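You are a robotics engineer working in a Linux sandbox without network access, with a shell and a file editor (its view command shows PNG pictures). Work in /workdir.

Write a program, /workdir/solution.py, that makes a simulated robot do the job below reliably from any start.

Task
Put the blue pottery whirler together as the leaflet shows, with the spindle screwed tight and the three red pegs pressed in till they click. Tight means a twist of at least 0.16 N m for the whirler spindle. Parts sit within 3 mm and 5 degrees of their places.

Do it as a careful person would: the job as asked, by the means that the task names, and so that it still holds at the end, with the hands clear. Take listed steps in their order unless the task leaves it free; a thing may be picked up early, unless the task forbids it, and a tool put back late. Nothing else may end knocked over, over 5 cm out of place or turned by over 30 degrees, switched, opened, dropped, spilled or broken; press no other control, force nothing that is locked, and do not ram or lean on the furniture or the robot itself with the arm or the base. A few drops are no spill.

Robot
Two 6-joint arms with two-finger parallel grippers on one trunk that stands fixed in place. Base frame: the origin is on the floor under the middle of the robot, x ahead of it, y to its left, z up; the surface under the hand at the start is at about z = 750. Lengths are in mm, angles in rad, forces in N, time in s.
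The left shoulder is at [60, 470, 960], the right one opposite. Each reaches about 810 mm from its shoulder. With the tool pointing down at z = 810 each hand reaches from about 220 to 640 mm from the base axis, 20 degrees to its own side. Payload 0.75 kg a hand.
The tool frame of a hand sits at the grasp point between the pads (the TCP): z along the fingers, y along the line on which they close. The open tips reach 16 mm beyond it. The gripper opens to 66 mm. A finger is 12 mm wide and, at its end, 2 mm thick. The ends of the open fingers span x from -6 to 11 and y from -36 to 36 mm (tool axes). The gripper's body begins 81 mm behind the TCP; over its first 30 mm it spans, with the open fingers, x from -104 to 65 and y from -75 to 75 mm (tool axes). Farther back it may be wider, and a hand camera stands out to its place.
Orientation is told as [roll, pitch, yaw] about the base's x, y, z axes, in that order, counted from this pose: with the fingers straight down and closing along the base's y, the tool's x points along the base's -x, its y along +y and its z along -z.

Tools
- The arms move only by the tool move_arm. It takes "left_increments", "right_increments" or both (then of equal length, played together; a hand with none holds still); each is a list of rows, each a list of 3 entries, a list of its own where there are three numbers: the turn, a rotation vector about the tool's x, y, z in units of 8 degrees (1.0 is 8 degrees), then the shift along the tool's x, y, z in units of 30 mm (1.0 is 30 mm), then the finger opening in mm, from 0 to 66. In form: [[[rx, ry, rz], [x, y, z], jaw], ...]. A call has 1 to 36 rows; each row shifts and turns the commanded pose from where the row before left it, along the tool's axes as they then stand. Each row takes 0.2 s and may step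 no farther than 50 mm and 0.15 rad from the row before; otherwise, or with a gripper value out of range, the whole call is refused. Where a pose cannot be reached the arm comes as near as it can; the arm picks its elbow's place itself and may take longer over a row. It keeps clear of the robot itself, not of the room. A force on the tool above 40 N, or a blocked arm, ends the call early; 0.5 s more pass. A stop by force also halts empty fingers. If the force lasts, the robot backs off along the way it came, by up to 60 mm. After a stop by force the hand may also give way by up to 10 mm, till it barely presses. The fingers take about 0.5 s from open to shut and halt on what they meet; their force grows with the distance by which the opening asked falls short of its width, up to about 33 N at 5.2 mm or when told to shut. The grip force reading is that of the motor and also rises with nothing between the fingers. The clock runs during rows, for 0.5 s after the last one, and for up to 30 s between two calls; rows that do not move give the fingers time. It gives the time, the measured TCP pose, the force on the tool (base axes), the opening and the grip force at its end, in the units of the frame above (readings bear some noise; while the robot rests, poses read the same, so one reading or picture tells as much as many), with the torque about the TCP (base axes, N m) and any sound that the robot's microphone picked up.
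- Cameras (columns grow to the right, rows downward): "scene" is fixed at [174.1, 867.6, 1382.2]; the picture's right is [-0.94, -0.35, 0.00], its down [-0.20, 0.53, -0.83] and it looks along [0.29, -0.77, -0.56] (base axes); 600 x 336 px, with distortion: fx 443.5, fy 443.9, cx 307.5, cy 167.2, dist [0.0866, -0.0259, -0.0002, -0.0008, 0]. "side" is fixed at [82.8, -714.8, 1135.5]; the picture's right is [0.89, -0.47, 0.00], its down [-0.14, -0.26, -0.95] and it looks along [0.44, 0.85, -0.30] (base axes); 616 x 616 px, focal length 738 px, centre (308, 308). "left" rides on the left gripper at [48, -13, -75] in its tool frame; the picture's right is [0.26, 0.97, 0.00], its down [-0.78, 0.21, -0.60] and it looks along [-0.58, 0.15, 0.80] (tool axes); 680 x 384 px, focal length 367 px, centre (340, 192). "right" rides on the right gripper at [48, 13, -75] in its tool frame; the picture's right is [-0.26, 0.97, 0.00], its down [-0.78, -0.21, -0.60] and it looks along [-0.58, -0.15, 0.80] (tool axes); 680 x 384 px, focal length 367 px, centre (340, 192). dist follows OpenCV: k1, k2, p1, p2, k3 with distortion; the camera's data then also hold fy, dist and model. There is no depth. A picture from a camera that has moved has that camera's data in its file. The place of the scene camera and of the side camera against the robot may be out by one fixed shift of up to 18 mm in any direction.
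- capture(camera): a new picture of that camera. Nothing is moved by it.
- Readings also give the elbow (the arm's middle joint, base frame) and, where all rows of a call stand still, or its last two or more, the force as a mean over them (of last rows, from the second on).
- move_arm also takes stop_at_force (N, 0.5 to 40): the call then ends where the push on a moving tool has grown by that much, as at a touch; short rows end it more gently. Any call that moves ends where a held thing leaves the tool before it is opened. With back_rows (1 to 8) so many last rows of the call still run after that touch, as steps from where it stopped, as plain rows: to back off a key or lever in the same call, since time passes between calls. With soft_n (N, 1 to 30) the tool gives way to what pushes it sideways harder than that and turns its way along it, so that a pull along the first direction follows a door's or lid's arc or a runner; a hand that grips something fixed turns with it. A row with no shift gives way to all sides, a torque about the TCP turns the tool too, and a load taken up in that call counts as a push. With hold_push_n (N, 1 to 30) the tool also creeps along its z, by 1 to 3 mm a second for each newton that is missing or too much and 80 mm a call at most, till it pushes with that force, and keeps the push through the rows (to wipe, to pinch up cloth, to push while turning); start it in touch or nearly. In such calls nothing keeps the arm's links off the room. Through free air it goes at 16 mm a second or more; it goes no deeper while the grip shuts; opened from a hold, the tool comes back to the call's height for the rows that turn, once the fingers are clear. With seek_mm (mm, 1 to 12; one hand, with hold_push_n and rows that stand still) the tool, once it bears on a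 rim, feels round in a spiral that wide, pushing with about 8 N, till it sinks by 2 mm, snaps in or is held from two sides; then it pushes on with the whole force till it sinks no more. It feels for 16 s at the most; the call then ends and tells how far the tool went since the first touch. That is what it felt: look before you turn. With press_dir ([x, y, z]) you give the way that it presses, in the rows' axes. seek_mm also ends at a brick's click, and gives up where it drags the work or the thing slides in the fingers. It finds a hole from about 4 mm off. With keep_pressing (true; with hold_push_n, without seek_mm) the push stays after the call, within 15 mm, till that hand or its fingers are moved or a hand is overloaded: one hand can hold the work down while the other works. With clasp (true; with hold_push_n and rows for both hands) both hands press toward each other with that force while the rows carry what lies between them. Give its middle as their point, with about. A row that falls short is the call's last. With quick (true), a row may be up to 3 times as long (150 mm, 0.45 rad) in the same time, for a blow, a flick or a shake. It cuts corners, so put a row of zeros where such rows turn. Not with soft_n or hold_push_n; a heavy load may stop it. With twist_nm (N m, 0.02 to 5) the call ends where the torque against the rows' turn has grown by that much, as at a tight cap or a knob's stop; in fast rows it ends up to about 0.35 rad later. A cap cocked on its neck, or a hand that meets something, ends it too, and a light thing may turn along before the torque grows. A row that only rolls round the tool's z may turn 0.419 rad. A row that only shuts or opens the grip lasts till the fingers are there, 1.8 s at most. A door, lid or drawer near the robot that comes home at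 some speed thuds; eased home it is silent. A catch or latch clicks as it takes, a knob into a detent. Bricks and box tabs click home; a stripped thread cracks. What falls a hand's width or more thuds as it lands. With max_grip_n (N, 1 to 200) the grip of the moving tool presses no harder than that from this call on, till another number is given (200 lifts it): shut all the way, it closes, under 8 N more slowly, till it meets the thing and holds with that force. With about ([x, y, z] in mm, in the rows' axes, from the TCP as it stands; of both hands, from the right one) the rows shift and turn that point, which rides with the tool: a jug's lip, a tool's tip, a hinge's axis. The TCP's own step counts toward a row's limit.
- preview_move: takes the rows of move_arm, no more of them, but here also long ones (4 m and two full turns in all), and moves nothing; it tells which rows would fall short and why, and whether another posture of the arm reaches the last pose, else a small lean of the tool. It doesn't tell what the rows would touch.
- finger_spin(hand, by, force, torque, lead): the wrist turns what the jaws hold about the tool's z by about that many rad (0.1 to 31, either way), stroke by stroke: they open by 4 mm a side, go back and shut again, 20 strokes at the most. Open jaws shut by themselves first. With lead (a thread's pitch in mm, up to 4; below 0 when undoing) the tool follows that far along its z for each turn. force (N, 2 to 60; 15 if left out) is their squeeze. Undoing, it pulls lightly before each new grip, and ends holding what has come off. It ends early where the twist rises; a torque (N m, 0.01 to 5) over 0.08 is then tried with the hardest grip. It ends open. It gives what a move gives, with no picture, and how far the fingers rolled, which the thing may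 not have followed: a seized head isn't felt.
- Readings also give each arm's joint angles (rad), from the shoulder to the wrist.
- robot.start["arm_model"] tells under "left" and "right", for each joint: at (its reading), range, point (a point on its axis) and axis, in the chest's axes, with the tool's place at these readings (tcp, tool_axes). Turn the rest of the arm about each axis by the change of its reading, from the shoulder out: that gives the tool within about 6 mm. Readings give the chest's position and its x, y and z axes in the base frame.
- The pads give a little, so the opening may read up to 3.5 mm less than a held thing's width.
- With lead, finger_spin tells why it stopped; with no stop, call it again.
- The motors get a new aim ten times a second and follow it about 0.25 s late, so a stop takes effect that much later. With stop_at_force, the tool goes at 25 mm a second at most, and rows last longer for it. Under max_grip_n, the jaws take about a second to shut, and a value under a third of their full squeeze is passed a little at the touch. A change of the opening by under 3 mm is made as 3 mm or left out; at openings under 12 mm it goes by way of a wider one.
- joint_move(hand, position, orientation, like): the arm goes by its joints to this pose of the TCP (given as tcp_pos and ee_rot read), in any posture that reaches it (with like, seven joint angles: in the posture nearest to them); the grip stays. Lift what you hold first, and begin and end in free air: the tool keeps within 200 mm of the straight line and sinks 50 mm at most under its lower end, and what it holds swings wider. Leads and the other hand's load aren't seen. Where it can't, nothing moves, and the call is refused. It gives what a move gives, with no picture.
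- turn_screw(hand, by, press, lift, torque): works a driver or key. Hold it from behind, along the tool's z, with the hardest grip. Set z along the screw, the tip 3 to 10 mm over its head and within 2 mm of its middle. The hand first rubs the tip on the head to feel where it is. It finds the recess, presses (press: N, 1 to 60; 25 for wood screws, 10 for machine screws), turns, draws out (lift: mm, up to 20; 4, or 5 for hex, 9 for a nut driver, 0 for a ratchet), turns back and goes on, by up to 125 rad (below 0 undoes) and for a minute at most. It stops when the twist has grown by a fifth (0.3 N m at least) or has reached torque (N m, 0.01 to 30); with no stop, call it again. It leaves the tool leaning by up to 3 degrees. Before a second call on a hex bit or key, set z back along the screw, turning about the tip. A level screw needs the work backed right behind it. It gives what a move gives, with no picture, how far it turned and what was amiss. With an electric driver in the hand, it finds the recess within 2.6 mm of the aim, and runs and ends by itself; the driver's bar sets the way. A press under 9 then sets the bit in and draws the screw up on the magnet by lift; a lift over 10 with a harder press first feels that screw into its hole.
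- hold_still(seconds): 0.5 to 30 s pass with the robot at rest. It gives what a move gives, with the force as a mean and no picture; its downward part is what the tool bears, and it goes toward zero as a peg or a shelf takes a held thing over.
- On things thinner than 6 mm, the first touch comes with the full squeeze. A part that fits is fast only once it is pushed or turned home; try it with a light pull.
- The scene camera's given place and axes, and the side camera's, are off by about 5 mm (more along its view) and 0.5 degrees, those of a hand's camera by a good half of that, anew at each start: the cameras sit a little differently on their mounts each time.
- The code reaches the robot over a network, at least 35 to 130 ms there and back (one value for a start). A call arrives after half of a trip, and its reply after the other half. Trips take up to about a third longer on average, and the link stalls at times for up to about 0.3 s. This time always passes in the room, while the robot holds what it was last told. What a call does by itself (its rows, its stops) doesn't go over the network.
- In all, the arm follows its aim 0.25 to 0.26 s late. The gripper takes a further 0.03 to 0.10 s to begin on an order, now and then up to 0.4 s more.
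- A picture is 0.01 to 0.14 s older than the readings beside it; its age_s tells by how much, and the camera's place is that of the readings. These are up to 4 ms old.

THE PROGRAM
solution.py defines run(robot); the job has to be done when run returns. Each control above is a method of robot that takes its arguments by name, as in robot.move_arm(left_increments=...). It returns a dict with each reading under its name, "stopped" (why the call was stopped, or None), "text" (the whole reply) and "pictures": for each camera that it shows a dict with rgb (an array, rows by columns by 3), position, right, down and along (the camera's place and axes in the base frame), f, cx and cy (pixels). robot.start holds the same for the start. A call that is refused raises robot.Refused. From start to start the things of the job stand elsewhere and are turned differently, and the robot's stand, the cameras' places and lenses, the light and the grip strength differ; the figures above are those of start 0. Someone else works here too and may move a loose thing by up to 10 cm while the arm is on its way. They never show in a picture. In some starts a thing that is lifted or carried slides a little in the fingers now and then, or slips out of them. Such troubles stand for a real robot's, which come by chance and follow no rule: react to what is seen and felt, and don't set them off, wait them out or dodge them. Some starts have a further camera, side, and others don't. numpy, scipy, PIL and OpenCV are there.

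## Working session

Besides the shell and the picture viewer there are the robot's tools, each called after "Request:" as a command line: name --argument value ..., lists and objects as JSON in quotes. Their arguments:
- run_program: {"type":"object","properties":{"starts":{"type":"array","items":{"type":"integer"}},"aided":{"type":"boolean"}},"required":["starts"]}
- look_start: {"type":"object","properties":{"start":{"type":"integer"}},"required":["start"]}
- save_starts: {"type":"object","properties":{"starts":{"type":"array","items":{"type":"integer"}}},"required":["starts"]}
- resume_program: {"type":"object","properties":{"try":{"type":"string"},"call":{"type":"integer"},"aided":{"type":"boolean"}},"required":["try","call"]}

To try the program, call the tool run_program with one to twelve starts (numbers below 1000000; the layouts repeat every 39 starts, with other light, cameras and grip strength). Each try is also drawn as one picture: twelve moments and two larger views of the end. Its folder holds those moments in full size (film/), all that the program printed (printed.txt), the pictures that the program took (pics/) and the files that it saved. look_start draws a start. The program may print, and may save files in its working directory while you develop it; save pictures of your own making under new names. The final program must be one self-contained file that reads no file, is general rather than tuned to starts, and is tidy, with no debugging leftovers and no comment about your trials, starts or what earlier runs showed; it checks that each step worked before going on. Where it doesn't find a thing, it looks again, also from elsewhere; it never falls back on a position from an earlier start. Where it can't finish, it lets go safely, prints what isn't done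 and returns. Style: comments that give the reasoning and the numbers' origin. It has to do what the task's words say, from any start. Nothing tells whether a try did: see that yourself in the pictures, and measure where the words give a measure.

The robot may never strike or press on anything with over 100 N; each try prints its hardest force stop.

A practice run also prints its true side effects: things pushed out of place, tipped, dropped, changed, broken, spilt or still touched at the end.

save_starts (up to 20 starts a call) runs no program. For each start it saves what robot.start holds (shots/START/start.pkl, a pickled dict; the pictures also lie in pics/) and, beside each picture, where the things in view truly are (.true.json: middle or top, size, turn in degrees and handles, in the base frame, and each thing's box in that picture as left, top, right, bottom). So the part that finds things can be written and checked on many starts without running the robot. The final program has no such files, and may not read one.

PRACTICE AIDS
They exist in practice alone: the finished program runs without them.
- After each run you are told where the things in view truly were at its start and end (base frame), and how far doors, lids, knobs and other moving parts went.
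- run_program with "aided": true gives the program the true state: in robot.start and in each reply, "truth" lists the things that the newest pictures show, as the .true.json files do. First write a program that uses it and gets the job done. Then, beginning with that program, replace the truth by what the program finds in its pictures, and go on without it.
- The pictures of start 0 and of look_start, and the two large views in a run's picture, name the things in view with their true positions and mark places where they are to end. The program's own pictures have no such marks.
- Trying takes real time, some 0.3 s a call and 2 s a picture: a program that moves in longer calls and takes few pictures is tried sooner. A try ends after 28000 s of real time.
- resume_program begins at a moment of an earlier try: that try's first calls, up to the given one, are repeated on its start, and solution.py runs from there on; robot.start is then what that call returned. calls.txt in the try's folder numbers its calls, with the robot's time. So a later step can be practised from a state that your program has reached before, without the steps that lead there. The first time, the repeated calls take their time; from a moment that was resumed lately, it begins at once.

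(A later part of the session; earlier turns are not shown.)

```bash
cd /workdir && cp -r src src_v7 && cat src/p0* src/p1* src/p2*
```

```text
"""Put the pottery whirler together as its leaflet shows.

Order of the leaflet: foot, spindle (screwed in), washer, ball ring, washer,
head, three pegs (pressed in).

The arms are soft and their readings are degrees off, so the program first
calibrates each arm and its camera by looking at the foot from several sides.
Parts are found by fitting the edges of their models to the hand cameras'
pictures: on the table before each grip, in the fingers before each fitting,
and on the whirler afterwards. Lengths are in mm, angles in rad, forces in N.
A pose is a 4 x 4 matrix in the base frame; most helpers take stacks of them.
"""
import copy
import itertools

import cv2
import numpy as np
from numpy.linalg import inv, norm
from scipy.spatial.transform import Rotation

X, Y, Z = np.eye(3)
DEG = np.pi / 180
TABLE = 750.0  # The task's table height; calibration makes it exact by definition.


class Trouble(Exception):
    """A step did not work out; the caller looks again and retries, or gives up."""


class Lost(Exception):
    """The job cannot be finished."""


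class Missing(Trouble):
    """A part has to be looked for anew."""

    def __init__(self, thing, why='is not where it was'):
        super().__init__(f'the {thing.shape.name} {why}')
        self.thing = thing


class Hemmed(Missing):
    """No grip can get at a part."""


# ------------------------------------------------------------------ geometry

def unit(v):
    return v / np.maximum(norm(v, axis=-1, keepdims=True), 1e-12)


def shift(v):
    v = np.asarray(v, float)
    pose = np.tile(np.eye(4), v.shape[:-1] + (1, 1))
    pose[..., :3, 3] = v
    return pose


def turn(axis, angle=1.0):
    vector = np.asarray(axis, float) * np.asarray(angle, float)[..., None]
    pose = shift(np.zeros(vector.shape))
    matrices = Rotation.from_rotvec(vector.reshape(-1, 3)).as_matrix()
    pose[..., :3, :3] = matrices.reshape(vector.shape + (3,))
    return pose


def frame(axes, origin):
    """The pose whose axes are nearest to the given (rounded) columns."""
    u, _, vt = np.linalg.svd(axes)
    pose = shift(origin)
    pose[:3, :3] = u @ vt
    return pose


def spot(pose):
    return pose[..., :3, 3]


def carry(pose, points):
    return points @ np.swapaxes(pose[..., :3, :3], -1, -2) + pose[..., None, :3, 3]


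def nudge(pose, step):
    """Shift a pose by step[:3] and turn it about its origin by step[3:] (base axes)."""
    moved = turn(step[..., 3:]) @ pose
    moved[..., :3, 3] = spot(pose) + step[..., :3]
    return moved


def between(start, end):
    """The step with which nudge takes start to end."""
    matrices = end[..., :3, :3] @ np.swapaxes(start[..., :3, :3], -1, -2)
    vector = Rotation.from_matrix(matrices.reshape(-1, 3, 3)).as_rotvec()
    return np.concatenate([spot(end) - spot(start), vector.reshape(matrices.shape[:-1])], -1)


def aligned(place, pose):
    """place, turned about its own z to be as like pose as it can be."""
    m = inv(place) @ pose
    return place @ turn(Z, np.arctan2(m[1, 0] - m[0, 1], m[0, 0] + m[1, 1]))


def lean(pose):
    """The angle between a pose's z and the vertical."""
    return np.arccos(np.clip(pose[..., 2, 2], -1, 1))


def apart(a, b):
    """The level distance between points."""
    return norm((a - b)[..., :2], axis=-1)


def grid(*axes):
    return np.stack(np.meshgrid(*axes, indexing='ij'), -1).reshape(-1, len(axes)).astype(float)


def spread(reach, step):
    """Evenly spaced values from -reach to reach, 0 among them."""
    count = int(reach / step + 1e-6)
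    return np.arange(-count, count + 1) * step


def around(count):
    return np.arange(count) * 2 * np.pi / count


def scattered(total, count):
    """Up to count indices, spread by the golden ratio so that no pattern is missed."""
    return np.unique(np.int32(np.arange(count) * 0.618034 % 1 * total))


def circle(radius, height, count):
    angles = around(count)
    return np.c_[radius * np.cos(angles), radius * np.sin(angles), np.full(count, float(height))]


# ---------------------------------------------------------------- kinematics

# Link lengths, the upper arm's built-in bend and the ranges are those of
# robot.start["arm_model"]. The elbow is kept from stretching and the wrist from
# straightening, because near those singular postures the arm does not follow well.
UPPER_ARM, BEND, FOREARM, HAND = 305.85, 0.196, 300.0, 199.7
LOWEST = np.array([-1.7, -1.6, 0.55, -2.7, 0.28, -2.95])
HIGHEST = np.array([1.7, 1.2, 2.7, 2.7, 2.05, 2.95])
FINGERS_DOWN = turn(Y, np.pi)

# How far an arm may be from its model: joint zeros (the task speaks of 2 to 6
# degrees in all), the camera on its mount (half of 5 mm and 0.5 degrees, with a
# reserve), and the shoulder against the table.
ERROR_SIZES = np.r_[np.array([1.5, 1.5, 1.5, 3, 2, 2.5]) * DEG, [3.0] * 3, [0.3 * DEG] * 3, 1.0, 1.0, 3.0, [0.2 * DEG] * 2, 1e-5]


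class Chain:
    """One arm's geometry: as the robot reckons it, and as calibration finds it."""

    def __init__(self, name):
        self.side = s = {'left': -1.0, 'right': 1.0}[name]
        self.shoulder = shift([60, -470 * s, 960])
        # The camera's place on the gripper, as given in the task.
        axes = [[-0.256 * s, 0.9667, 0], [-0.7756, -0.2054 * s, -0.597], [-0.577, -0.1528 * s, 0.8023]]
        self.mount = frame(np.transpose(axes), [48.2, 12.8 * s, -74.7])
        self.error = np.zeros(len(ERROR_SIZES))
        self.shunned = []  # Tool poses that have led to trouble.

    def links(self, q):
        """Elbow, wrist and tool, from the shoulder."""
        upper = turn(Z, self.side * q[..., 0]) @ turn(Y, q[..., 1] + BEND)
        elbow = upper @ shift(Z * UPPER_ARM) @ turn(Y, q[..., 2] - BEND)
        wrist = elbow @ shift(Z * FOREARM) @ turn(Z, self.side * q[..., 3])
        tool = wrist @ turn(Y, q[..., 4]) @ turn(Z, self.side * q[..., 5]) @ shift(Z * HAND)
        return elbow, wrist, tool

    def angles(self, tool):
        """The inverse of links (elbow up, wrist bent forward), and whether it reaches."""
        wrist = spot(tool) - HAND * tool[..., :3, 2]
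        cosine = ((wrist ** 2).sum(-1) - UPPER_ARM ** 2 - FOREARM ** 2) / (2 * UPPER_ARM * FOREARM)
        fold = np.arccos(np.clip(cosine, -1, 1))
        waist = np.arctan2(wrist[..., 1], wrist[..., 0])
        pitch = (np.arctan2(norm(wrist[..., :2], axis=-1), wrist[..., 2])
                 - np.arctan2(FOREARM * np.sin(fold), UPPER_ARM + FOREARM * np.cos(fold)))
        rest = turn(Y, -pitch - fold) @ turn(Z, -waist) @ tool
        return np.stack([self.side * waist, pitch - BEND, fold + BEND,
                         self.side * np.arctan2(rest[..., 1, 2], rest[..., 0, 2]), lean(rest),
                         self.side * np.arctan2(rest[..., 2, 1], -rest[..., 2, 0])], -1)

    def told(self, q):
        """The tool pose that the robot would report at these joint readings."""
        return self.shoulder @ self.links(q)[2]

    def untold(self, pose):
        return self.angles(inv(self.shoulder) @ pose)

    def base(self, error=None):
        return nudge(self.shoulder, (self.error if error is None else error)[12:])

    def tool(self, q, error=None):
        """Where the tool truly is at these joint readings."""
        error = self.error if error is None else error
        return self.base(error) @ self.links(q + error[:6])[2]

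    def lens(self, error=None):
        """The camera in the tool's frame."""
        return nudge(self.mount, (self.error if error is None else error)[6:12])

    def camera(self, q, error=None):
        return self.tool(q, error) @ self.lens(error)

    def solve(self, tool):
        """The joint readings at which the tool truly has this pose."""
        return self.angles(inv(self.base()) @ tool) - self.error[:6]

    def leeway(self, q):
        """How far inside the allowed ranges a posture lies; below 0 it is out."""
        room = np.minimum(q - LOWEST, HIGHEST - q).min(-1)
        return np.where(q[..., 2] + self.error[2] > BEND + 0.2, room, -1.0)


# -------------------------------------------------------------- part models

class Piece:
    """A convex (radius, height) profile, turned about z or swept along an outline."""

    def __init__(self, profile, outline=None, at=(0, 0), step=3.0):
        self.profile = np.array(profile, float)
        self.at = np.r_[at, 0.0]
        self.round = outline is None
        if self.round:
            count = 72 if self.profile[:, 0].max() > 30 else 32
            # Slightly enlarged, so that the polygon's sides straddle the circle.
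            outline = circle(1 + (np.pi / count) ** 2 / 2.5, 0, count)[:, :2]
        outline = np.array(outline, float)
        sides = np.roll(outline, -1, 0) - outline
        self.walls = unit(np.c_[sides[:, 1], -sides[:, 0]])
        self.widths = (self.walls * outline).sum(1)
        runs = np.roll(self.profile, -1, 0) - self.profile
        faces = unit(np.c_[runs[:, 1], -runs[:, 0]])
        real = self.profile[:, 0] + np.roll(self.profile[:, 0], -1) > 0  # The axis is no face.
        self.faces, self.levels = faces[real], (faces * self.profile).sum(1)[real]
        corners = np.array([np.c_[outline * r, np.full(len(outline), z)] for r, z in self.profile])
        normals = unit(np.array([np.c_[self.walls * a, np.full(len(outline), b)] for a, b in faces]))
        edges = []  # Point, direction, and the normals of the two faces that meet there.
        for i, j in np.ndindex(corners.shape[:2]):
            start = corners[i, j]
            for end, other in ((corners[i, (j + 1) % len(outline)], normals[i - 1, j]),
                               (corners[(i + 1) % len(corners), j], normals[i, j - 1])):
                length = norm(end - start)
                if length > 0.3 and normals[i, j] @ other < 0.99999 and norm((start + end)[:2]) > 0.2:
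                    count = max(1, int(length / step + 0.43))
                    edges += [(self.at + start + (end - start) * (k + 0.5) / count,
                               (end - start) / length, normals[i, j], other) for k in range(count)]
        self.edges = np.array(edges)
        # Convex bits that together make up the piece: one for each side, if it has a bore.
        sectors = np.concatenate([corners, np.roll(corners, 1, 1)]).swapaxes(0, 1) + self.at
        self.bits = sectors if self.profile[:, 0].min() > 0 else sectors.reshape(1, -1, 3)

    def distance(self, points):
        """At most the distance to the surface; below 0 inside."""
        points = points - self.at
        if self.round:
            radius = np.hypot(points[..., 0], points[..., 1])
        else:
            radius = (points[..., :2] @ self.walls.T - self.widths).max(-1) + 1
        return (np.stack([radius, points[..., 2]], -1) @ self.faces.T - self.levels).max(-1)


def rod(*profile, **options):
    """A piece without a bore, from the outer points of its profile."""
    return Piece([(0, profile[0][1]), *profile, (0, profile[-1][1])], **options)


def block(half_x, half_y, bottom, top, angle=0.0, **options):
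    corners = np.array([[1, -1], [1, 1], [-1, 1], [-1, -1]]) * [half_x, half_y]
    return rod((1, bottom), (1, top), outline=corners @ turn(Z, angle)[:2, :2].T, **options)


def drawn_circle(radius, height, at=(0, 0)):
    """Edges for a circle that shows on a top face, such as the dark of a hole."""
    count = int(np.clip(3 * radius, 12, 48))
    points, up = circle(radius, height, count), np.tile(Z, (count, 1))
    return np.stack([points + np.r_[at, 0], unit(np.cross(up, points)), up, -up], 1)


PROBES = np.geomspace(1, 70, 10)[:, None]  # Where along a line of sight a part may hide its own edge.


class Shape:
    """A part's model: its edges for the cameras, its body for keeping clear.

    marks are points on it that show its colour. rests lists how it can lie on
    a flat top (the pose over the touched point, for heading 0); headings is how
    many different headings the search tries.
    """

    def __init__(self, name, pieces, colour=None, marks=(), drawn=(), rests=(np.eye(4),), headings=(0.0,)):
        self.name, self.pieces, self.colour = name, pieces, colour
        self.marks, self.rests, self.headings = np.array(marks, float), np.array(rests), np.array(headings)
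        edges = list(drawn)
        for piece in pieces:
            bare = np.ones(len(piece.edges), bool)
            for other in pieces:
                if other is not piece:
                    bare &= other.distance(piece.edges[:, 0]) > 0.05
            edges.append(piece.edges[bare])
        self.edges = np.vstack(edges)
        # Creases of under 60 degrees are too faint to count on, except as outlines.
        self.sharp = (self.edges[:, 2] * self.edges[:, 3]).sum(1) < 0.52
        self.planes = (self.edges[:, 2:] * self.edges[:, :1]).sum(2)
        self.low, self.high = self.edges[:, 0].min(0), self.edges[:, 0].max(0)
        self.middle = (self.low + self.high) / 2
        self.radius = norm(self.edges[:, 0] - self.middle, axis=1).max()
        self.skin = self.edges[scattered(len(self.edges), 120), 0]
        self.bits = [bit for piece in pieces for bit in piece.bits]

    def distance(self, points):
        return np.min([piece.distance(points) for piece in self.pieces], 0)

    def poses(self, headings):
        return (turn(Z, headings)[:, None] @ self.rests).reshape(-1, 4, 4)

    def slants(self):
        """Poses about its middle in which it may lie when it has fallen on something."""
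        if len(self.headings) > 1:
            turns = (turn(Z, self.headings)[:, None] @ turn(Y, (90 + spread(60, 15)) * DEG)).reshape(-1, 4, 4)
            turns = np.r_[turns, turn(Y, [0, np.pi])]
        else:
            turns = turn(np.concatenate([circle(14 * k * DEG, 0, max(1, 5 * k)) for k in range(4)]))
        return turns @ shift(-self.middle)

    def seen(self, pose, eye, most=None):
        """Points and directions (own frame) of the edges that show from eye."""
        points, along = self.edges[:, 0], self.edges[:, 1]
        eye = carry(inv(pose), eye[None])[0]
        a, b = (self.edges[:, 2:] @ eye > self.planes).T
        shows = np.flatnonzero((a != b) | (a & self.sharp))
        if most:
            shows = shows[scattered(len(shows), most)]
        probes = points[shows, None] + unit(eye - points[shows])[:, None] * PROBES
        shows = shows[(self.distance(probes) > -0.15).all(1)]
        return points[shows], along[shows]


def lying(height, rise=0.0):
    """A pin-like part on its side, its top end toward +x and raised by the angle rise."""
    return shift(Z * height) @ turn(Y, np.pi / 2 - rise)


# The parts' dimensions were measured in close pictures of them. Foot, head, rings
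# and board have their origin in the middle of their underside; spindle and peg
# have it half way along, with z toward the end that is up in the whirler.
FOOT_TOP, FOOT_BOSS = 42.0, 24.0
SPINDLE_TIP, HEX_BOTTOM, HEX_TOP, SPINDLE_TOP = -37.0, -28.0, -12.0, 37.0
PEG_TIP, PEG_SHOULDER, PEG_TOP = -21.0, -10.2, 21.0
HEAD_TOP, HUB = 40.0, 21.0
BOSSES = circle(56, HEAD_TOP, 3)
BOARD_TOP, POST_TOP = 18.0, 26.0
POSTS = np.array([[x, -30, POST_TOP] for x in (-90, -15, 60)], float)

FOOT = Shape(
    'foot',
    [rod((68, 0), (68, 13.3), (61, 19.7), (50, 23.6), (36, 26.4), (24, 28.3)),
     Piece([(6.7, 27), (FOOT_BOSS, 27), (FOOT_BOSS, 39.5), (21.8, FOOT_TOP), (6.7, FOOT_TOP)])],
    'blue', np.r_[circle(58, 21, 10), circle(36, 27, 6)], [drawn_circle(5.24, 39.5)])
# The spindle lies on its hexagon. Its shaft rests on the same top (8 degrees
# down), or on the board's edge (12 degrees up), where it may have rolled onto a corner.
SPINDLE = Shape(
    'spindle',
    [rod((1, HEX_BOTTOM), (1, HEX_TOP), outline=carry(turn(Z, np.pi / 6), circle(17.32, 0, 6))[:, :2]),
     rod((8, HEX_TOP - 0.5), (8, 35.5), (6.5, SPINDLE_TOP)),
     rod((4.6, SPINDLE_TIP), (4.6, HEX_BOTTOM + 0.5))],
    'grey', np.outer([0, -22, -16, -8, 8, 16, 24, 32], Z),
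    rests=[lying(13.3, -8 * DEG), lying(21, 12 * DEG), lying(22.5, 12 * DEG) @ turn(Z, 30 * DEG)], headings=around(36))
PEG = Shape(
    'peg',
    [rod((8, PEG_SHOULDER), (8, 18.3), (5.3, PEG_TOP)), rod((3, PEG_TIP), (4, -20), (4, PEG_SHOULDER + 0.5))],
    'red', np.outer([3, -7, -2, 8, 13, 18], Z), rests=[lying(8)], headings=around(24))
END_FOR_END = shift((PEG_SHOULDER + PEG_TOP) * Z) @ turn(X, np.pi)  # Leaves a peg's red body where it is.
WASHER = Shape(
    'washer', [Piece([(8.5, 1), (9.5, 0), (18.4, 0), (19, 0.6), (19, 6.4), (18.4, 7), (9.5, 7), (8.5, 6)])],
    'grey', circle(16, 7, 10))
# The ball ring's cage is 5.3 thick; its balls stand out to 8.
BALL_RING = Shape(
    'ball ring', [Piece([(8.5, 1.35), (18.4, 1.35), (19, 1.95), (19, 6.05), (18.4, 6.65), (8.5, 6.65)])],
    'warm', circle(17.5, 6.65, 10))
THICKNESS = {WASHER: 7.0, BALL_RING: 8.0}
# The head's round pieces are searched for first, because they need no heading.
RIM = Shape('rim', [Piece([(66, 26), (80, 26), (80, HEAD_TOP), (66, HEAD_TOP)]), rod((HUB, 0), (HUB, HEAD_TOP))],
            'grey', np.r_[[HEAD_TOP * Z], circle(14, HEAD_TOP, 3), circle(70, HEAD_TOP, 12)])
HEAD = Shape(
    'head',
    RIM.pieces
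    + [block(23.5, 3.65, 30, HEAD_TOP, angle, at=middle[:2], step=5)
       for angle, middle in zip(around(3), -circle(43, 0, 3))]
    + [block(14, 3.65, 30, HEAD_TOP, angle, at=middle[:2], step=5)
       for angle, middle in zip(around(3), circle(33.5, 0, 3))]
    + [Piece([(4.8, 26), (11, 26), (11, HEAD_TOP), (4.8, HEAD_TOP)], at=boss[:2]) for boss in BOSSES],
    'grey', RIM.marks, headings=around(90)[:30])
BOARD = Shape(
    'board', [block(125, 60, 0, BOARD_TOP, step=8)]
    + [rod((14, BOARD_TOP), (14, POST_TOP), (6, POST_TOP + 5), at=post[:2], step=30) for post in POSTS],
    drawn=[drawn_circle(r, BOARD_TOP, (x, 30)) for x, r in ((-90, 4.6), (-30, 4.6), (30, 4.6), (95, 5.3))],
    headings=around(120))
# The leaflet is 420 wide and 306 tall, and leans back by 30 degrees from its lower edge.
LEANING = shift(5 * Z) @ turn(Y, 30 * DEG)
SHEET = Shape('sheet', [block(1, 210, 0, 306, step=14)], 'grey', grid([-1], spread(200, 50), [12, 150]),
              rests=[LEANING], headings=spread(21, 3) * DEG)
LEAFLET = Shape('leaflet', [block(70, 210, 0, 306, at=(69, 0), step=14)])  # With the stand behind it.

# A finger as its outline in the hand's camera gives it: corners as x, distance out
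# from the jaw's face, z. It is a wedge whose middle lies 2.6 off the tool's axis,
# with a round lump at its root.
PAD_X, FINGERTIP, OPEN = 2.6, 16.0, 66.0
WEDGE = np.array([[PAD_X + side * x, out, z] for side in (-1, 1) for x, out, z in
                  ((5.1, 0, FINGERTIP), (5.1, 2.8, FINGERTIP), (28.5, 6.8, -62), (22, 34.3, -62))])
LUMP = np.array([[x, out, z] for out in (8, 34) for x, z in ((0, -48), (24, -45), (32, -53), (34, -66), (0, -66))])


def both_fingers(points, width):
    return np.array([(points + Y * width / 2) * [1, side, 1] for side in (-1, 1)])


class Group:
    """Things that stand together, as one model to fit; its frame is that of the first."""

    colour = None

    def __init__(self, things):
        self.members = [(thing.shape, inv(things[0].pose) @ thing.pose) for thing in things]

    def seen(self, pose, eye, most=None):
        edges, inner_eye = [], carry(inv(pose), eye[None])
        for shape, place in self.members:
            points, along = shape.seen(pose @ place, eye)
            edges.append((carry(place, points), along @ place[:3, :3].T))
        points, along = (np.concatenate(column) for column in zip(*edges))
        probes = points[:, None] + unit(inner_eye - points)[:, None] * PROBES
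        shows = np.all([shape.distance(carry(inv(place), probes)) > -0.5 for shape, place in self.members], (0, 2))
        return points[shows], along[shows]


class OpenFingers:
    """The open fingers as a model to fit: they show how the camera sits on its hand."""

    colour = None

    @staticmethod
    def seen(pose, eye, most=None):
        eye = carry(inv(pose), eye[None])
        points, along = [], []
        for corners in both_fingers(WEDGE, OPEN):
            rays = corners - eye
            outline = corners[cv2.convexHull(np.float32(rays[:, :2] / rays[:, 2:]), returnPoints=False)[:, 0]]
            for start, end in zip(outline, np.roll(outline, -1, 0)):
                points += list(np.linspace(start, end, 2 + int(norm(end - start) ** 0.7 * 2.5))[1:-1])
                along += [unit(end - start)] * (len(points) - len(along))
        near_tip = np.flatnonzero(np.array(points)[:, 2] > -30)
        if most:
            near_tip = near_tip[scattered(len(near_tip), most)]
        return np.array(points)[near_tip], np.array(along)[near_tip]
```

```bash
cd /workdir && cat src/p3* src/p4*
```

```text
# -------------------------------------------------------------------- vision

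GLARE = 248  # Pixels this bright have lost their colour.


class View:
    """A hand camera's picture, and where that camera stood."""

    def __init__(self, picture, arm):
        self.arm, self.width, self.load = arm, arm.width, copy.copy(arm.load)
        told = frame(np.c_[picture['right'], picture['down'], picture['along']], picture['position'])
        self.q = arm.untold(told @ inv(arm.mount))
        self.rgb = picture['rgb']
        self.focal, self.centre = picture['f'], np.array([picture['cx'], picture['cy']]) - 0.5
        self.size = np.array(self.rgb.shape[1::-1])
        self.place()

    def place(self):
        """Take up the arm's present calibration, and blank out the fingers."""
        self.camera, self.tool = self.arm.camera(self.q), self.arm.tool(self.q)
        self.eye = spot(self.camera)
        self.free, self.maps = self.between_fingers(self.arm, self.width), {}
        self.heeded = np.ones_like(self.free)  # Where edges count.

    def between_fingers(self, arm, width=OPEN, load=None):
        """The pixels that an arm's fingers, and what they hold, leave free in its camera."""
        mask, tool = np.ones(self.rgb.shape[:2], np.uint8), self.camera @ inv(arm.lens())
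        for corners in (*both_fingers(WEDGE, width), *both_fingers(LUMP, width)):
            self.blank(mask, carry(tool, corners))
        for bit in load.shape.bits if load else []:
            self.blank(mask, carry(tool @ load.pose, bit))
        return mask

    def blank(self, mask, points, margin=3):
        points = points[(points - self.eye) @ self.camera[:3, 2] > 5]
        if len(points):
            outline = cv2.convexHull(np.int32(np.clip(self.project(points), -5000, 5000).round()))
            cv2.fillConvexPoly(mask, outline, 0)
            cv2.polylines(mask, [outline], True, 0, 2 * margin + 1)

    def beside(self, things, load=True):
        """The free pixels that none of these things covers, nor the load."""
        mask = self.between_fingers(self.arm, self.width, self.load if load else None)
        for thing in things:
            for bit in thing.shape.bits:
                self.blank(mask, carry(thing.pose, bit))
        return mask

    def past(self, things, load=True):
        """This view, for what shows beside these things and the load."""
        view = copy.copy(self)
        view.free, view.maps = self.beside(things, load), {}
        return view

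    def only(self, colour):
        """This view without the edges that lie away from a colour."""
        view = copy.copy(self)
        view.heeded, view.maps = cv2.dilate(np.uint8(self.colour(colour) > 0.5), np.ones((5, 5))), {}
        return view

    def pixels(self, local):
        return local[..., :2] / np.maximum(local[..., 2:], 1) * self.focal + self.centre

    def project(self, points):
        return self.pixels((points - self.eye) @ self.camera[:3, :3])

    def look_up(self, image, pixels, outside=0):
        u, v = np.moveaxis(np.clip(pixels + 0.5, 2, self.size - 3).astype(int), -1, 0)
        return np.where((u > 2) & (v > 2) & (u < self.size[0] - 3) & (v < self.size[1] - 3), image[v, u], outside)

    def shows(self, points):
        return self.look_up(self.free, self.project(points)) > 0

    def tints(self):
        """Per pixel, log(red / blue) and log(red / green): these ignore brightness."""
        red, green, blue = np.log(cv2.blur(self.rgb, (3, 3)).astype(np.float32) + 8).transpose(2, 0, 1)
        return red - blue, red - green

    def wood(self):
        """Tints from the middle of the work area, most of which is bare table."""
        points = grid(np.arange(280, 620, 8), np.arange(-220, 340, 8), [TABLE])
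        pixels = self.project(points[self.shows(points)])
        pixels = pixels[self.look_up(self.rgb[..., 0], pixels) < GLARE]
        return np.array([self.look_up(tint, pixels) for tint in self.tints()])

    def colour(self, name):
        """How well each pixel has a colour (0 to 1), judged against the table's wood."""
        if name not in self.maps:
            warmth, redness = (tint - wood for tint, wood in zip(self.tints(), self.arm.wood))
            margin = {'blue': -0.6 - warmth, 'red': redness - 0.4,
                      'grey': np.minimum(-0.15 - warmth, warmth + 1.0),
                      'warm': np.minimum(warmth + 0.15, 0.4 - redness)}[name]  # Wood and brass.
            fits = np.clip(0.5 + margin * 6, 0, 1)
            if name in ('grey', 'warm'):  # In glare, wood and metal look alike.
                fits[self.rgb[..., :2].min(2) >= GLARE] = 0.55
            self.maps[name] = np.where(self.free, fits, 0.3).astype(np.float32)
        return self.maps[name]

    def red_overlap(self, pose):
        """The pixels in which a peg's red body and the red round about it coincide, and those in either."""
        body, pin = PEG.bits
        masks = np.ones((3,) + self.free.shape, np.uint8)
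        for mask, points in zip(masks, (body, pin, (body - body.mean(0)) * 2.2 + body.mean(0))):
            self.blank(mask, carry(pose, points), 0)
        body, pin, near = (masks == 0) & (self.free > 0)
        if carry(inv(pose), self.eye[None])[0, 2] < PEG_SHOULDER:  # The pin stands in front.
            body &= ~pin
        red = near & (self.colour('red') > 0.5)
        return (body & red).sum(), (body | red).sum()

    def stark(self):
        """The picture with departures from the wood's colour stressed, and shadows on it subdued."""
        if 'stark' not in self.maps:
            warmth, redness = self.arm.wood
            wood = unit(np.exp([0, -redness, -warmth]))
            self.maps['stark'] = self.rgb @ np.float32(2 * np.eye(3) - 1.3 * np.outer(wood, wood))
        return self.maps['stark']

    def edge_maps(self, slack):
        """For eight directions, how clear an edge runs that way within slack pixels."""
        if 0 not in self.maps:
            smooth = cv2.GaussianBlur(self.stark(), (0, 0), 0.8)
            dx, dy = cv2.Sobel(smooth, -1, 1, 0, scale=1 / 8), cv2.Sobel(smooth, -1, 0, 1, scale=1 / 8)
            xx, xy, yy = (dx * dx).sum(2), (dx * dy).sum(2), (dy * dy).sum(2)
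            across = [s * s * xx - 2 * s * c * xy + c * c * yy for c, s, _ in np.float32(circle(1, 0, 16)[:8])]
            # Wood grain and noise stay under 3 grey levels a pixel; 15 is a sure edge.
            strength = np.clip((np.sqrt(xx + yy) - 3) / 12, 0, 1) * self.free * self.heeded
            self.maps[0] = np.uint8([255 * strength * np.clip(a / (xx + yy + 1), 0, 1) ** 4 for a in across])
        if slack not in self.maps:
            wide, narrow = (cv2.getStructuringElement(cv2.MORPH_ELLIPSE, (2 * r + 1,) * 2) for r in (slack, slack // 2))
            maps = np.array([cv2.dilate(m, wide) // 2 + cv2.dilate(m, narrow) // 2 for m in self.maps[0]])
            maps[:, self.free == 0] = maps[:, [0, -1]] = maps[:, :, [0, -1]] = 70  # Unseen: neither for nor against.
            self.maps[slack] = maps
        return self.maps[slack]

    def rate(self, shape, poses, offsets, slack):
        """Scores (0 to 1) for each pose at each offset; edges may be slack mm off."""
        middle = offsets.mean(0)
        pixels = self.focal * slack / norm(spot(poses[0]) + middle - self.eye)
        maps = self.edge_maps(int(np.clip(round(pixels), 1, 12)))
        axes = self.camera[:3, :3]
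        moves = np.float32(offsets @ axes)[:, None]

        def indices(points):
            local = np.float32((points - self.eye) @ axes) + moves
            scale = self.focal / np.maximum(local[..., 2], 1)
            return [np.clip(local[..., k] * scale + np.float32(self.centre[k] + 0.5), 0, self.size[k] - 1).astype(int)
                    for k in (1, 0)]

        scores = []
        for pose in poses:
            points, along = shape.seen(pose, self.eye - middle, 90)
            points, along = carry(pose, points), along @ pose[:3, :3].T
            du, dv = (self.project(points + middle + along) - self.project(points + middle)).T
            ways = np.round(np.arctan2(dv, du) * 8 / np.pi).astype(int) % 8
            score = maps[(ways, *indices(points))].mean(1) / 255
            if shape.colour:
                score = 0.7 * score + 0.3 * self.colour(shape.colour)[tuple(indices(carry(pose, shape.marks)))].mean(1)
            scores.append(score)
        return np.array(scores)

    def edges(self, points, along, reach):
        """Look reach pixels to both sides of model edges for the picture's edge.

        Gives the normals in the picture, how far along them the edge lies, its
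        contrast, and whether the place can be seen at all.
        """
        pixels = self.project(points)
        tangents = unit(self.project(points + 0.2 * along) - pixels)
        normals = np.c_[-tangents[:, 1], tangents[:, 0]]
        steps = spread(reach + 1.5, 0.5)
        where = (pixels[:, None, None] + steps[:, None, None] * normals[:, None, None]
                 + spread(1.5, 1.5)[:, None] * tangents[:, None, None])
        samples = cv2.remap(self.stark(), np.float32(where.reshape(len(points), -1, 2)), None, cv2.INTER_LINEAR,
                            borderMode=cv2.BORDER_REPLICATE)
        profile = samples.reshape(where.shape[:3] + (3,)).mean(2)
        slope = norm(profile[:, 4:] - profile[:, :-4], axis=2)
        before, here, after, steps = slope[:, :-2], slope[:, 1:-1], slope[:, 2:], steps[3:-3]
        peaks = here * (here >= before) * (here > after) * self.look_up(self.heeded, where[:, 3:-3, 1])
        best = np.arange(len(points)), (peaks * np.exp(-0.8 * (steps / reach) ** 2)).argmax(1)
        bend = np.minimum(before[best] - 2 * here[best] + after[best], -1e-6)
        offsets = steps[best[1]] + np.clip(0.25 * (before[best] - after[best]) / bend, -0.5, 0.5)
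        clear = self.look_up(self.free, pixels) * self.look_up(self.free, pixels + offsets[:, None] * normals)
        return normals, offsets, peaks[best] * clear, clear > 0


def doubt(sizes, axes=np.eye(4)):
    """The information matrix of a pose known to these sizes (mm, degrees) along axes."""
    rotation = np.kron(np.eye(2), axes[:3, :3])
    return rotation @ np.diag((np.array(sizes, float) * ([1] * 3 + [DEG] * 3)) ** -2.0) @ rotation.T


class Fit:
    """A model drawn onto the edges in some views, starting from a guess.

    match is the share of its visible edges that the pictures confirm, visible the
    share that is in view, tint how well the colour agrees, and knowledge the
    information that the edges gave.
    """

    def __init__(self, shape, guess, views, prior, slack=3.0):
        self.shape, self.pose = shape, guess
        widest = np.clip(slack * views[-1].focal / norm(spot(guess) - views[-1].eye), 3, 14)
        for reach in np.r_[np.geomspace(widest, 2, 5), 1.5]:
            rows, offsets, contrast, clear = (np.concatenate(column) for column in
                                              zip(*[self.compare(view, reach) for view in views]))
            step, drift = np.zeros(6), between(guess, self.pose)
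            for _ in range(6):
                # Faint edges count less, and far ones are likely something else's.
                weights = np.clip((contrast - 7) / 14, 0, 1) / (1 + ((offsets - rows @ step) * 4 / reach) ** 2)
                self.knowledge = rows.T @ (rows * weights[:, None])
                step = np.linalg.solve(self.knowledge + prior, rows.T @ (weights * offsets) - prior @ drift)
            self.pose = nudge(self.pose, step)
        self.visible = clear.mean()
        self.match = ((contrast > 10) & (np.abs(offsets - rows @ step) < 1)).sum() / (clear.sum() + 3)
        self.tint = 1.0
        if shape is PEG:
            both, either = np.sum([view.red_overlap(self.pose) for view in views], 0)
            self.tint = both / (either + 5)
        elif shape.colour:
            marks = carry(self.pose, shape.marks)
            tints = [view.look_up(view.colour(shape.colour), view.project(marks))[view.shows(marks)] for view in views]
            self.tint = (np.concatenate(tints).sum() + 0.25) / (sum(map(len, tints)) + 0.5)

    @property
    def worth(self):
        """What tells rival fits apart; only a peg's colour is clear enough for that."""
        return self.match + self.tint * (self.shape is PEG)

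    def compare(self, view, reach):
        points, along = self.shape.seen(self.pose, view.eye)
        points = carry(self.pose, points)
        normals, offsets, contrast, clear = view.edges(points, along @ self.pose[:3, :3].T, reach)
        # How each point's picture moves along its normal as the model shifts and turns.
        local = (points - view.eye) @ view.camera[:3, :3]
        inward = -(normals * local[:, :2]).sum(1) / local[:, 2]
        pull = np.c_[normals, inward] * view.focal / local[:, 2:] @ view.camera[:3, :3].T
        return np.c_[pull, np.cross(points - spot(self.pose), pull)], offsets, contrast, clear


def best_poses(views, shape, poses, offsets, slack, count=3):
    """The best-rated poses that lie clearly apart, as (score, pose)."""
    scores = np.mean([view.rate(shape, poses, offsets, slack) for view in views], 0)
    found = []
    for _ in range(min(count, len(offsets))):
        which, where = np.unravel_index(scores.argmax(), scores.shape)
        found.append((scores[which, where], shift(offsets[where]) @ poses[which]))
        scores[np.ix_(norm(poses[:, :3, :3] - poses[which, :3, :3], axis=(1, 2)) < 0.6,
                      norm(offsets - offsets[where], axis=1) < 4 * slack)] = 0
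    return found


def showing_best(views, masks, points, count):
    """The views that show these points best: most of them, and from near."""
    worth = np.array([view.look_up(mask, view.project(points)).mean() ** 2 / norm(view.eye - points.mean(0))
                      for view, mask in zip(views, masks)])
    return [views[k] for k in np.argsort(-worth)[:count] if worth[k] > 0.25 * worth.max()]


def scan(views, masks, shape, places, step, fallen=False):
    """Guesses (score, pose) for a part from the pixels in masks.

    It rests on one of places, or if it has fallen, it lies aslant with its middle there.
    """
    poses = shape.slants() if fallen else shape.poses(shape.headings)
    middles, pin = places + carry(poses[0], shape.middle[None]), len(shape.headings) > 1
    # The part's colour must show there from most sides; that spares most of the search.
    shown, votes = np.zeros((2, len(views), len(places)))
    for k, (view, mask) in enumerate(zip(views, masks)):
        shown[k] = view.look_up(mask, view.project(middles)) * (norm(middles - view.eye, axis=1) < 560)
        there = shown[k] > 0
        if pin:
            tint, marks = cv2.dilate(view.colour(shape.colour), np.ones((5, 5))), middles[there, None]
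        else:
            tint, marks = view.colour(shape.colour), places[there, None] + carry(poses[0], shape.marks[::2])
        votes[k, there] = view.look_up(tint, view.project(marks), 0.4).mean(1)
    keep = votes.sum(0) > 0.57 * shown.sum(0) + 0.02
    if pin:  # So must edges, close by.
        busy = [view.look_up(cv2.blur(view.edge_maps(0).max(0), (25, 25)), view.project(middles)) for view in views]
        keep &= ((np.array(busy) - 25.0) * shown).sum(0) > 0
    places, shown = places[keep], shown[:, keep]
    # Wood shows round a part on the table, but not round things on the floor.
    round_about = places[:, None] + circle(min(shape.radius, 85) + 8, 0, 8)
    wood = [view.look_up(view.colour('warm'), view.project(round_about), 0.3).mean(1) for view in views]
    keep = fallen | (((np.array(wood) - 0.42) * shown).sum(0) > 0)
    # Which edges show depends on the direction of sight, so the search goes by tiles.
    places, found = places[keep], []
    tiles = np.unique(places // [70, 70, 40 if fallen else 5], axis=0, return_inverse=True)[1].ravel()
    for tile in np.unique(tiles):
        own = places[tiles == tile]
        best = showing_best(views, masks, np.resize(own, shape.skin.shape) + carry(poses[0], shape.skin), 2)
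        found += best_poses(best, shape, poses, own, 0.7 * step, 2) if best else []
    return sorted(found, key=lambda guess: -guess[0])

# ------------------------------------------------------------- keeping clear

class Thing:
    """A part and where it is believed to be; match tells how well the search has borne that out."""

    def __init__(self, shape, pose, match=1.0):
        self.shape, self.pose, self.match = shape, pose, match

    @property
    def middle(self):
        return carry(self.pose, self.shape.middle[None])[0]

    def distance(self, points):
        """Exact enough within 25 mm; farther off, the distance to a ball or box round it."""
        distance = norm(points - self.middle, axis=-1) - self.shape.radius
        near = distance < 100
        if near.any():
            local = carry(inv(self.pose), points[near])
            boxed = np.maximum(self.shape.low - local, local - self.shape.high).max(-1)
            boxed[boxed < 25] = self.shape.distance(local[boxed < 25])
            distance[near] = boxed
        return distance


def finger_points():
    """Points all over a finger's wedge, closest together at its tip."""
    tips, roots = WEDGE[[0, 1, 4, 5]], WEDGE[[2, 3, 6, 7]]
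    rings = tips + (roots - tips) * (np.array([0, 3, 6, 9, 12.5, 16, 20, 24, 29, 35, 42, 50, 58, 68, 78]) / 78)[:, None, None]
    return np.concatenate([rings, (rings[:, :2] + rings[:, 2:]) / 2], 1).reshape(-1, 3)


FINGER = np.r_[finger_points(), LUMP]
# The gripper's body in the tool's frame, measured with the other hand's camera:
# the fingers' rail, the camera, the large box opposite it, and the wrist.
BOX = grid([-116, -88, -62], [-24, 0, 24], [-98, -120, -142])
BODY = np.r_[grid([-29, 0, 29], spread(74, 18.5), [-77]), grid([-29, 29], spread(74, 37), [-104]),
             grid([44, 65], [-32, 0, 32], [-74, -96]), BOX, circle(32, -135, 6), circle(32, -170, 6)]
BODY_MARGIN = 7.0  # Covers the gaps between the body's points.
MARGIN = 22.0      # The room kept on the way: a fast arm cuts corners and trails by a centimetre.


def off_line(points, start, end):
    """Distances of points from stretches (one stretch for each set of points)."""
    run, points = (end - start)[:, None], points - start[:, None]
    share = np.clip((points * run).sum(-1) / (run * run).sum(-1), 0, 1)
    return norm(points - share[..., None] * run, axis=-1)


def off_platform(points):
    """The robot's own platform ends at x = 165 and is 100 higher than the table."""
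    return np.maximum(points[..., 0] - 165, points[..., 2] - TABLE - 100)


class Room:
    """What stands on the table, and how a hand gets past it."""

    def __init__(self, things=(), unknown=0.0, wall=None):
        self.things, self.chance = list(things), np.random.default_rng(1)
        self.unknown = unknown  # Things not yet found, or moved since, may lie this high anywhere.
        self.wall = wall        # Till the leaflet is found, it may rise anywhere beyond this x.

    def of(self, shape):
        return [thing for thing in self.things if thing.shape is shape]

    def distance(self, points, table=True):
        x, _, z = np.moveaxis(points, -1, 0)
        distance = off_platform(points) - 5
        if table:
            # Fingers may come closer to the table than to things: a touch there does no harm.
            # The layer in which unknown things may lie is not forbidden, but counts as tight.
            height = z - TABLE + 2 + np.clip(z - TABLE + 2, 0, 4)
            distance = np.minimum(distance, np.maximum(height - self.unknown, height * MARGIN / (MARGIN + self.unknown)))
        if self.wall and not self.of(LEAFLET):
            distance = np.minimum(distance, (self.wall - x) * np.cos(30 * DEG) + (z - TABLE) * np.sin(30 * DEG))
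        for thing in self.things:
            distance = np.minimum(distance, thing.distance(points))
        return distance

    def clearance(self, arm, q, jaw, load=None):
        """For each posture, the least room round arm, fingers and load."""
        if len(q) > 400:  # In batches, to spare memory.
            jaw = np.broadcast_to(jaw, len(q))
            return np.concatenate([self.clearance(arm, q[k:k + 400], jaw[k:k + 400], load) for k in range(0, len(q), 400)])
        elbow, wrist, tool = (arm.base() @ link for link in arm.links(q + arm.error[:6]))
        forearm = spot(wrist)[:, None] + (spot(elbow) - spot(wrist))[:, None] * np.array([[0], [0.2], [0.4]])
        fingers = both_fingers(FINGER, np.reshape(jaw, (-1, 1, 1)))
        points = [np.concatenate([carry(tool, finger) for finger in fingers], 1), carry(tool, BODY), forearm]
        margins = [0, BODY_MARGIN, 50]
        if load:
            points, margins = points + [carry(tool @ load.pose, load.shape.skin)], margins + [0]
        margins = np.repeat(margins, [len(part[0]) for part in points])
        room = (self.distance(np.concatenate(points, 1)) - margins).min(1)
        # The gripper must also stay off its own forearm, upper arm and shoulder, and
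        # the robot will not bring it within 22 of the platform, by its own reckoning.
        shoulder = np.tile(spot(arm.shoulder), (len(q), 1))
        slack = np.min([off_line(carry(tool, BOX), spot(elbow), spot(wrist)).min(1) - 42,
                        off_line(points[1], shoulder, spot(elbow)).min(1) - 70,
                        off_line(points[1], shoulder, shoulder - 110 * Z).min(1) - 95,
                        off_platform(carry(arm.told(q), BODY)).min(1) - 22, 100 * (arm.leeway(q) + 0.05)], 0)
        return np.where(slack < 0, np.minimum(slack, room), room)

    def ways(self, arm, goal):
        """Ways to try: straight in the joints, arching up from the shoulder, or backing into the open first."""
        yield [goal]
        for rise, fold in grid([0.12, 0.25, 0.4], [1, 0]):
            high = np.clip(np.array([arm.q, goal]) + [0, -rise, fold * rise, 0, 0, 0], LOWEST, HIGHEST)
            yield from ([high.mean(0), goal], [high[0], goal], [high[1], goal], [*high, goal])
        exits = []
        for end in (arm.q, goal):
            near = np.clip(end + self.chance.normal(size=(120, 6)) * 55 / LEVERS, LOWEST, HIGHEST)
            room = [np.minimum(self.clearance(arm, end + share * (near - end), arm.width, arm.load), 70 * share)
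                    for share in (0.25, 0.5, 1)]
            exits.append(near[np.argsort(-np.sum(room, 0))[:3]])
        for first, last in itertools.product(*exits):
            middle = (first + last) / 2
            yield from ([first, last, goal], [first, np.r_[middle[0], PARKED[1:3], middle[3:]], last, goal],
                        [first, np.r_[first[0], PARKED[1:]], np.r_[last[0], PARKED[1:]], last, goal])

    def route(self, arm, goal):
        """Postures that lead the arm to goal and the pace that suits them, or None.

        Near a tight end the way may be as tight. Where no way has the full margin,
        half of it will do for an arm that goes slowly.
        """
        ends = self.clearance(arm, np.array([arm.q, goal]), arm.width, arm.load) - 2.5
        if ends[1] < -4:
            return None
        for margin, pace in ((MARGIN, 30 if arm.load else 44), (MARGIN / 2, 14)):
            for way in self.ways(arm, goal):
                steps = np.concatenate([np.linspace(a, b, 3 + int(np.abs((b - a) * LEVERS).sum() / margin))
                                        for a, b in zip([arm.q] + way, way)])
                from_ends = np.abs((steps[:, None] - [arm.q, goal]) * LEVERS).max(2)
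                needed = np.minimum(margin, (ends + margin / 150 * from_ends).min(1))
                if all((self.clearance(arm, steps[part], arm.width, arm.load) >= needed[part]).all()
                       for part in (slice(2, None, 4), slice(None))):
                    return way, pace
        return None


LEVERS = np.array([500, 500, 380, 180, 200, 100])  # Roughly how far the gripper goes per rad of each joint.
PARKED = np.array([0.0, -0.5, 2.0, 0.0, 1.6, 0.0])  # Hand high in front of its own shoulder.
```

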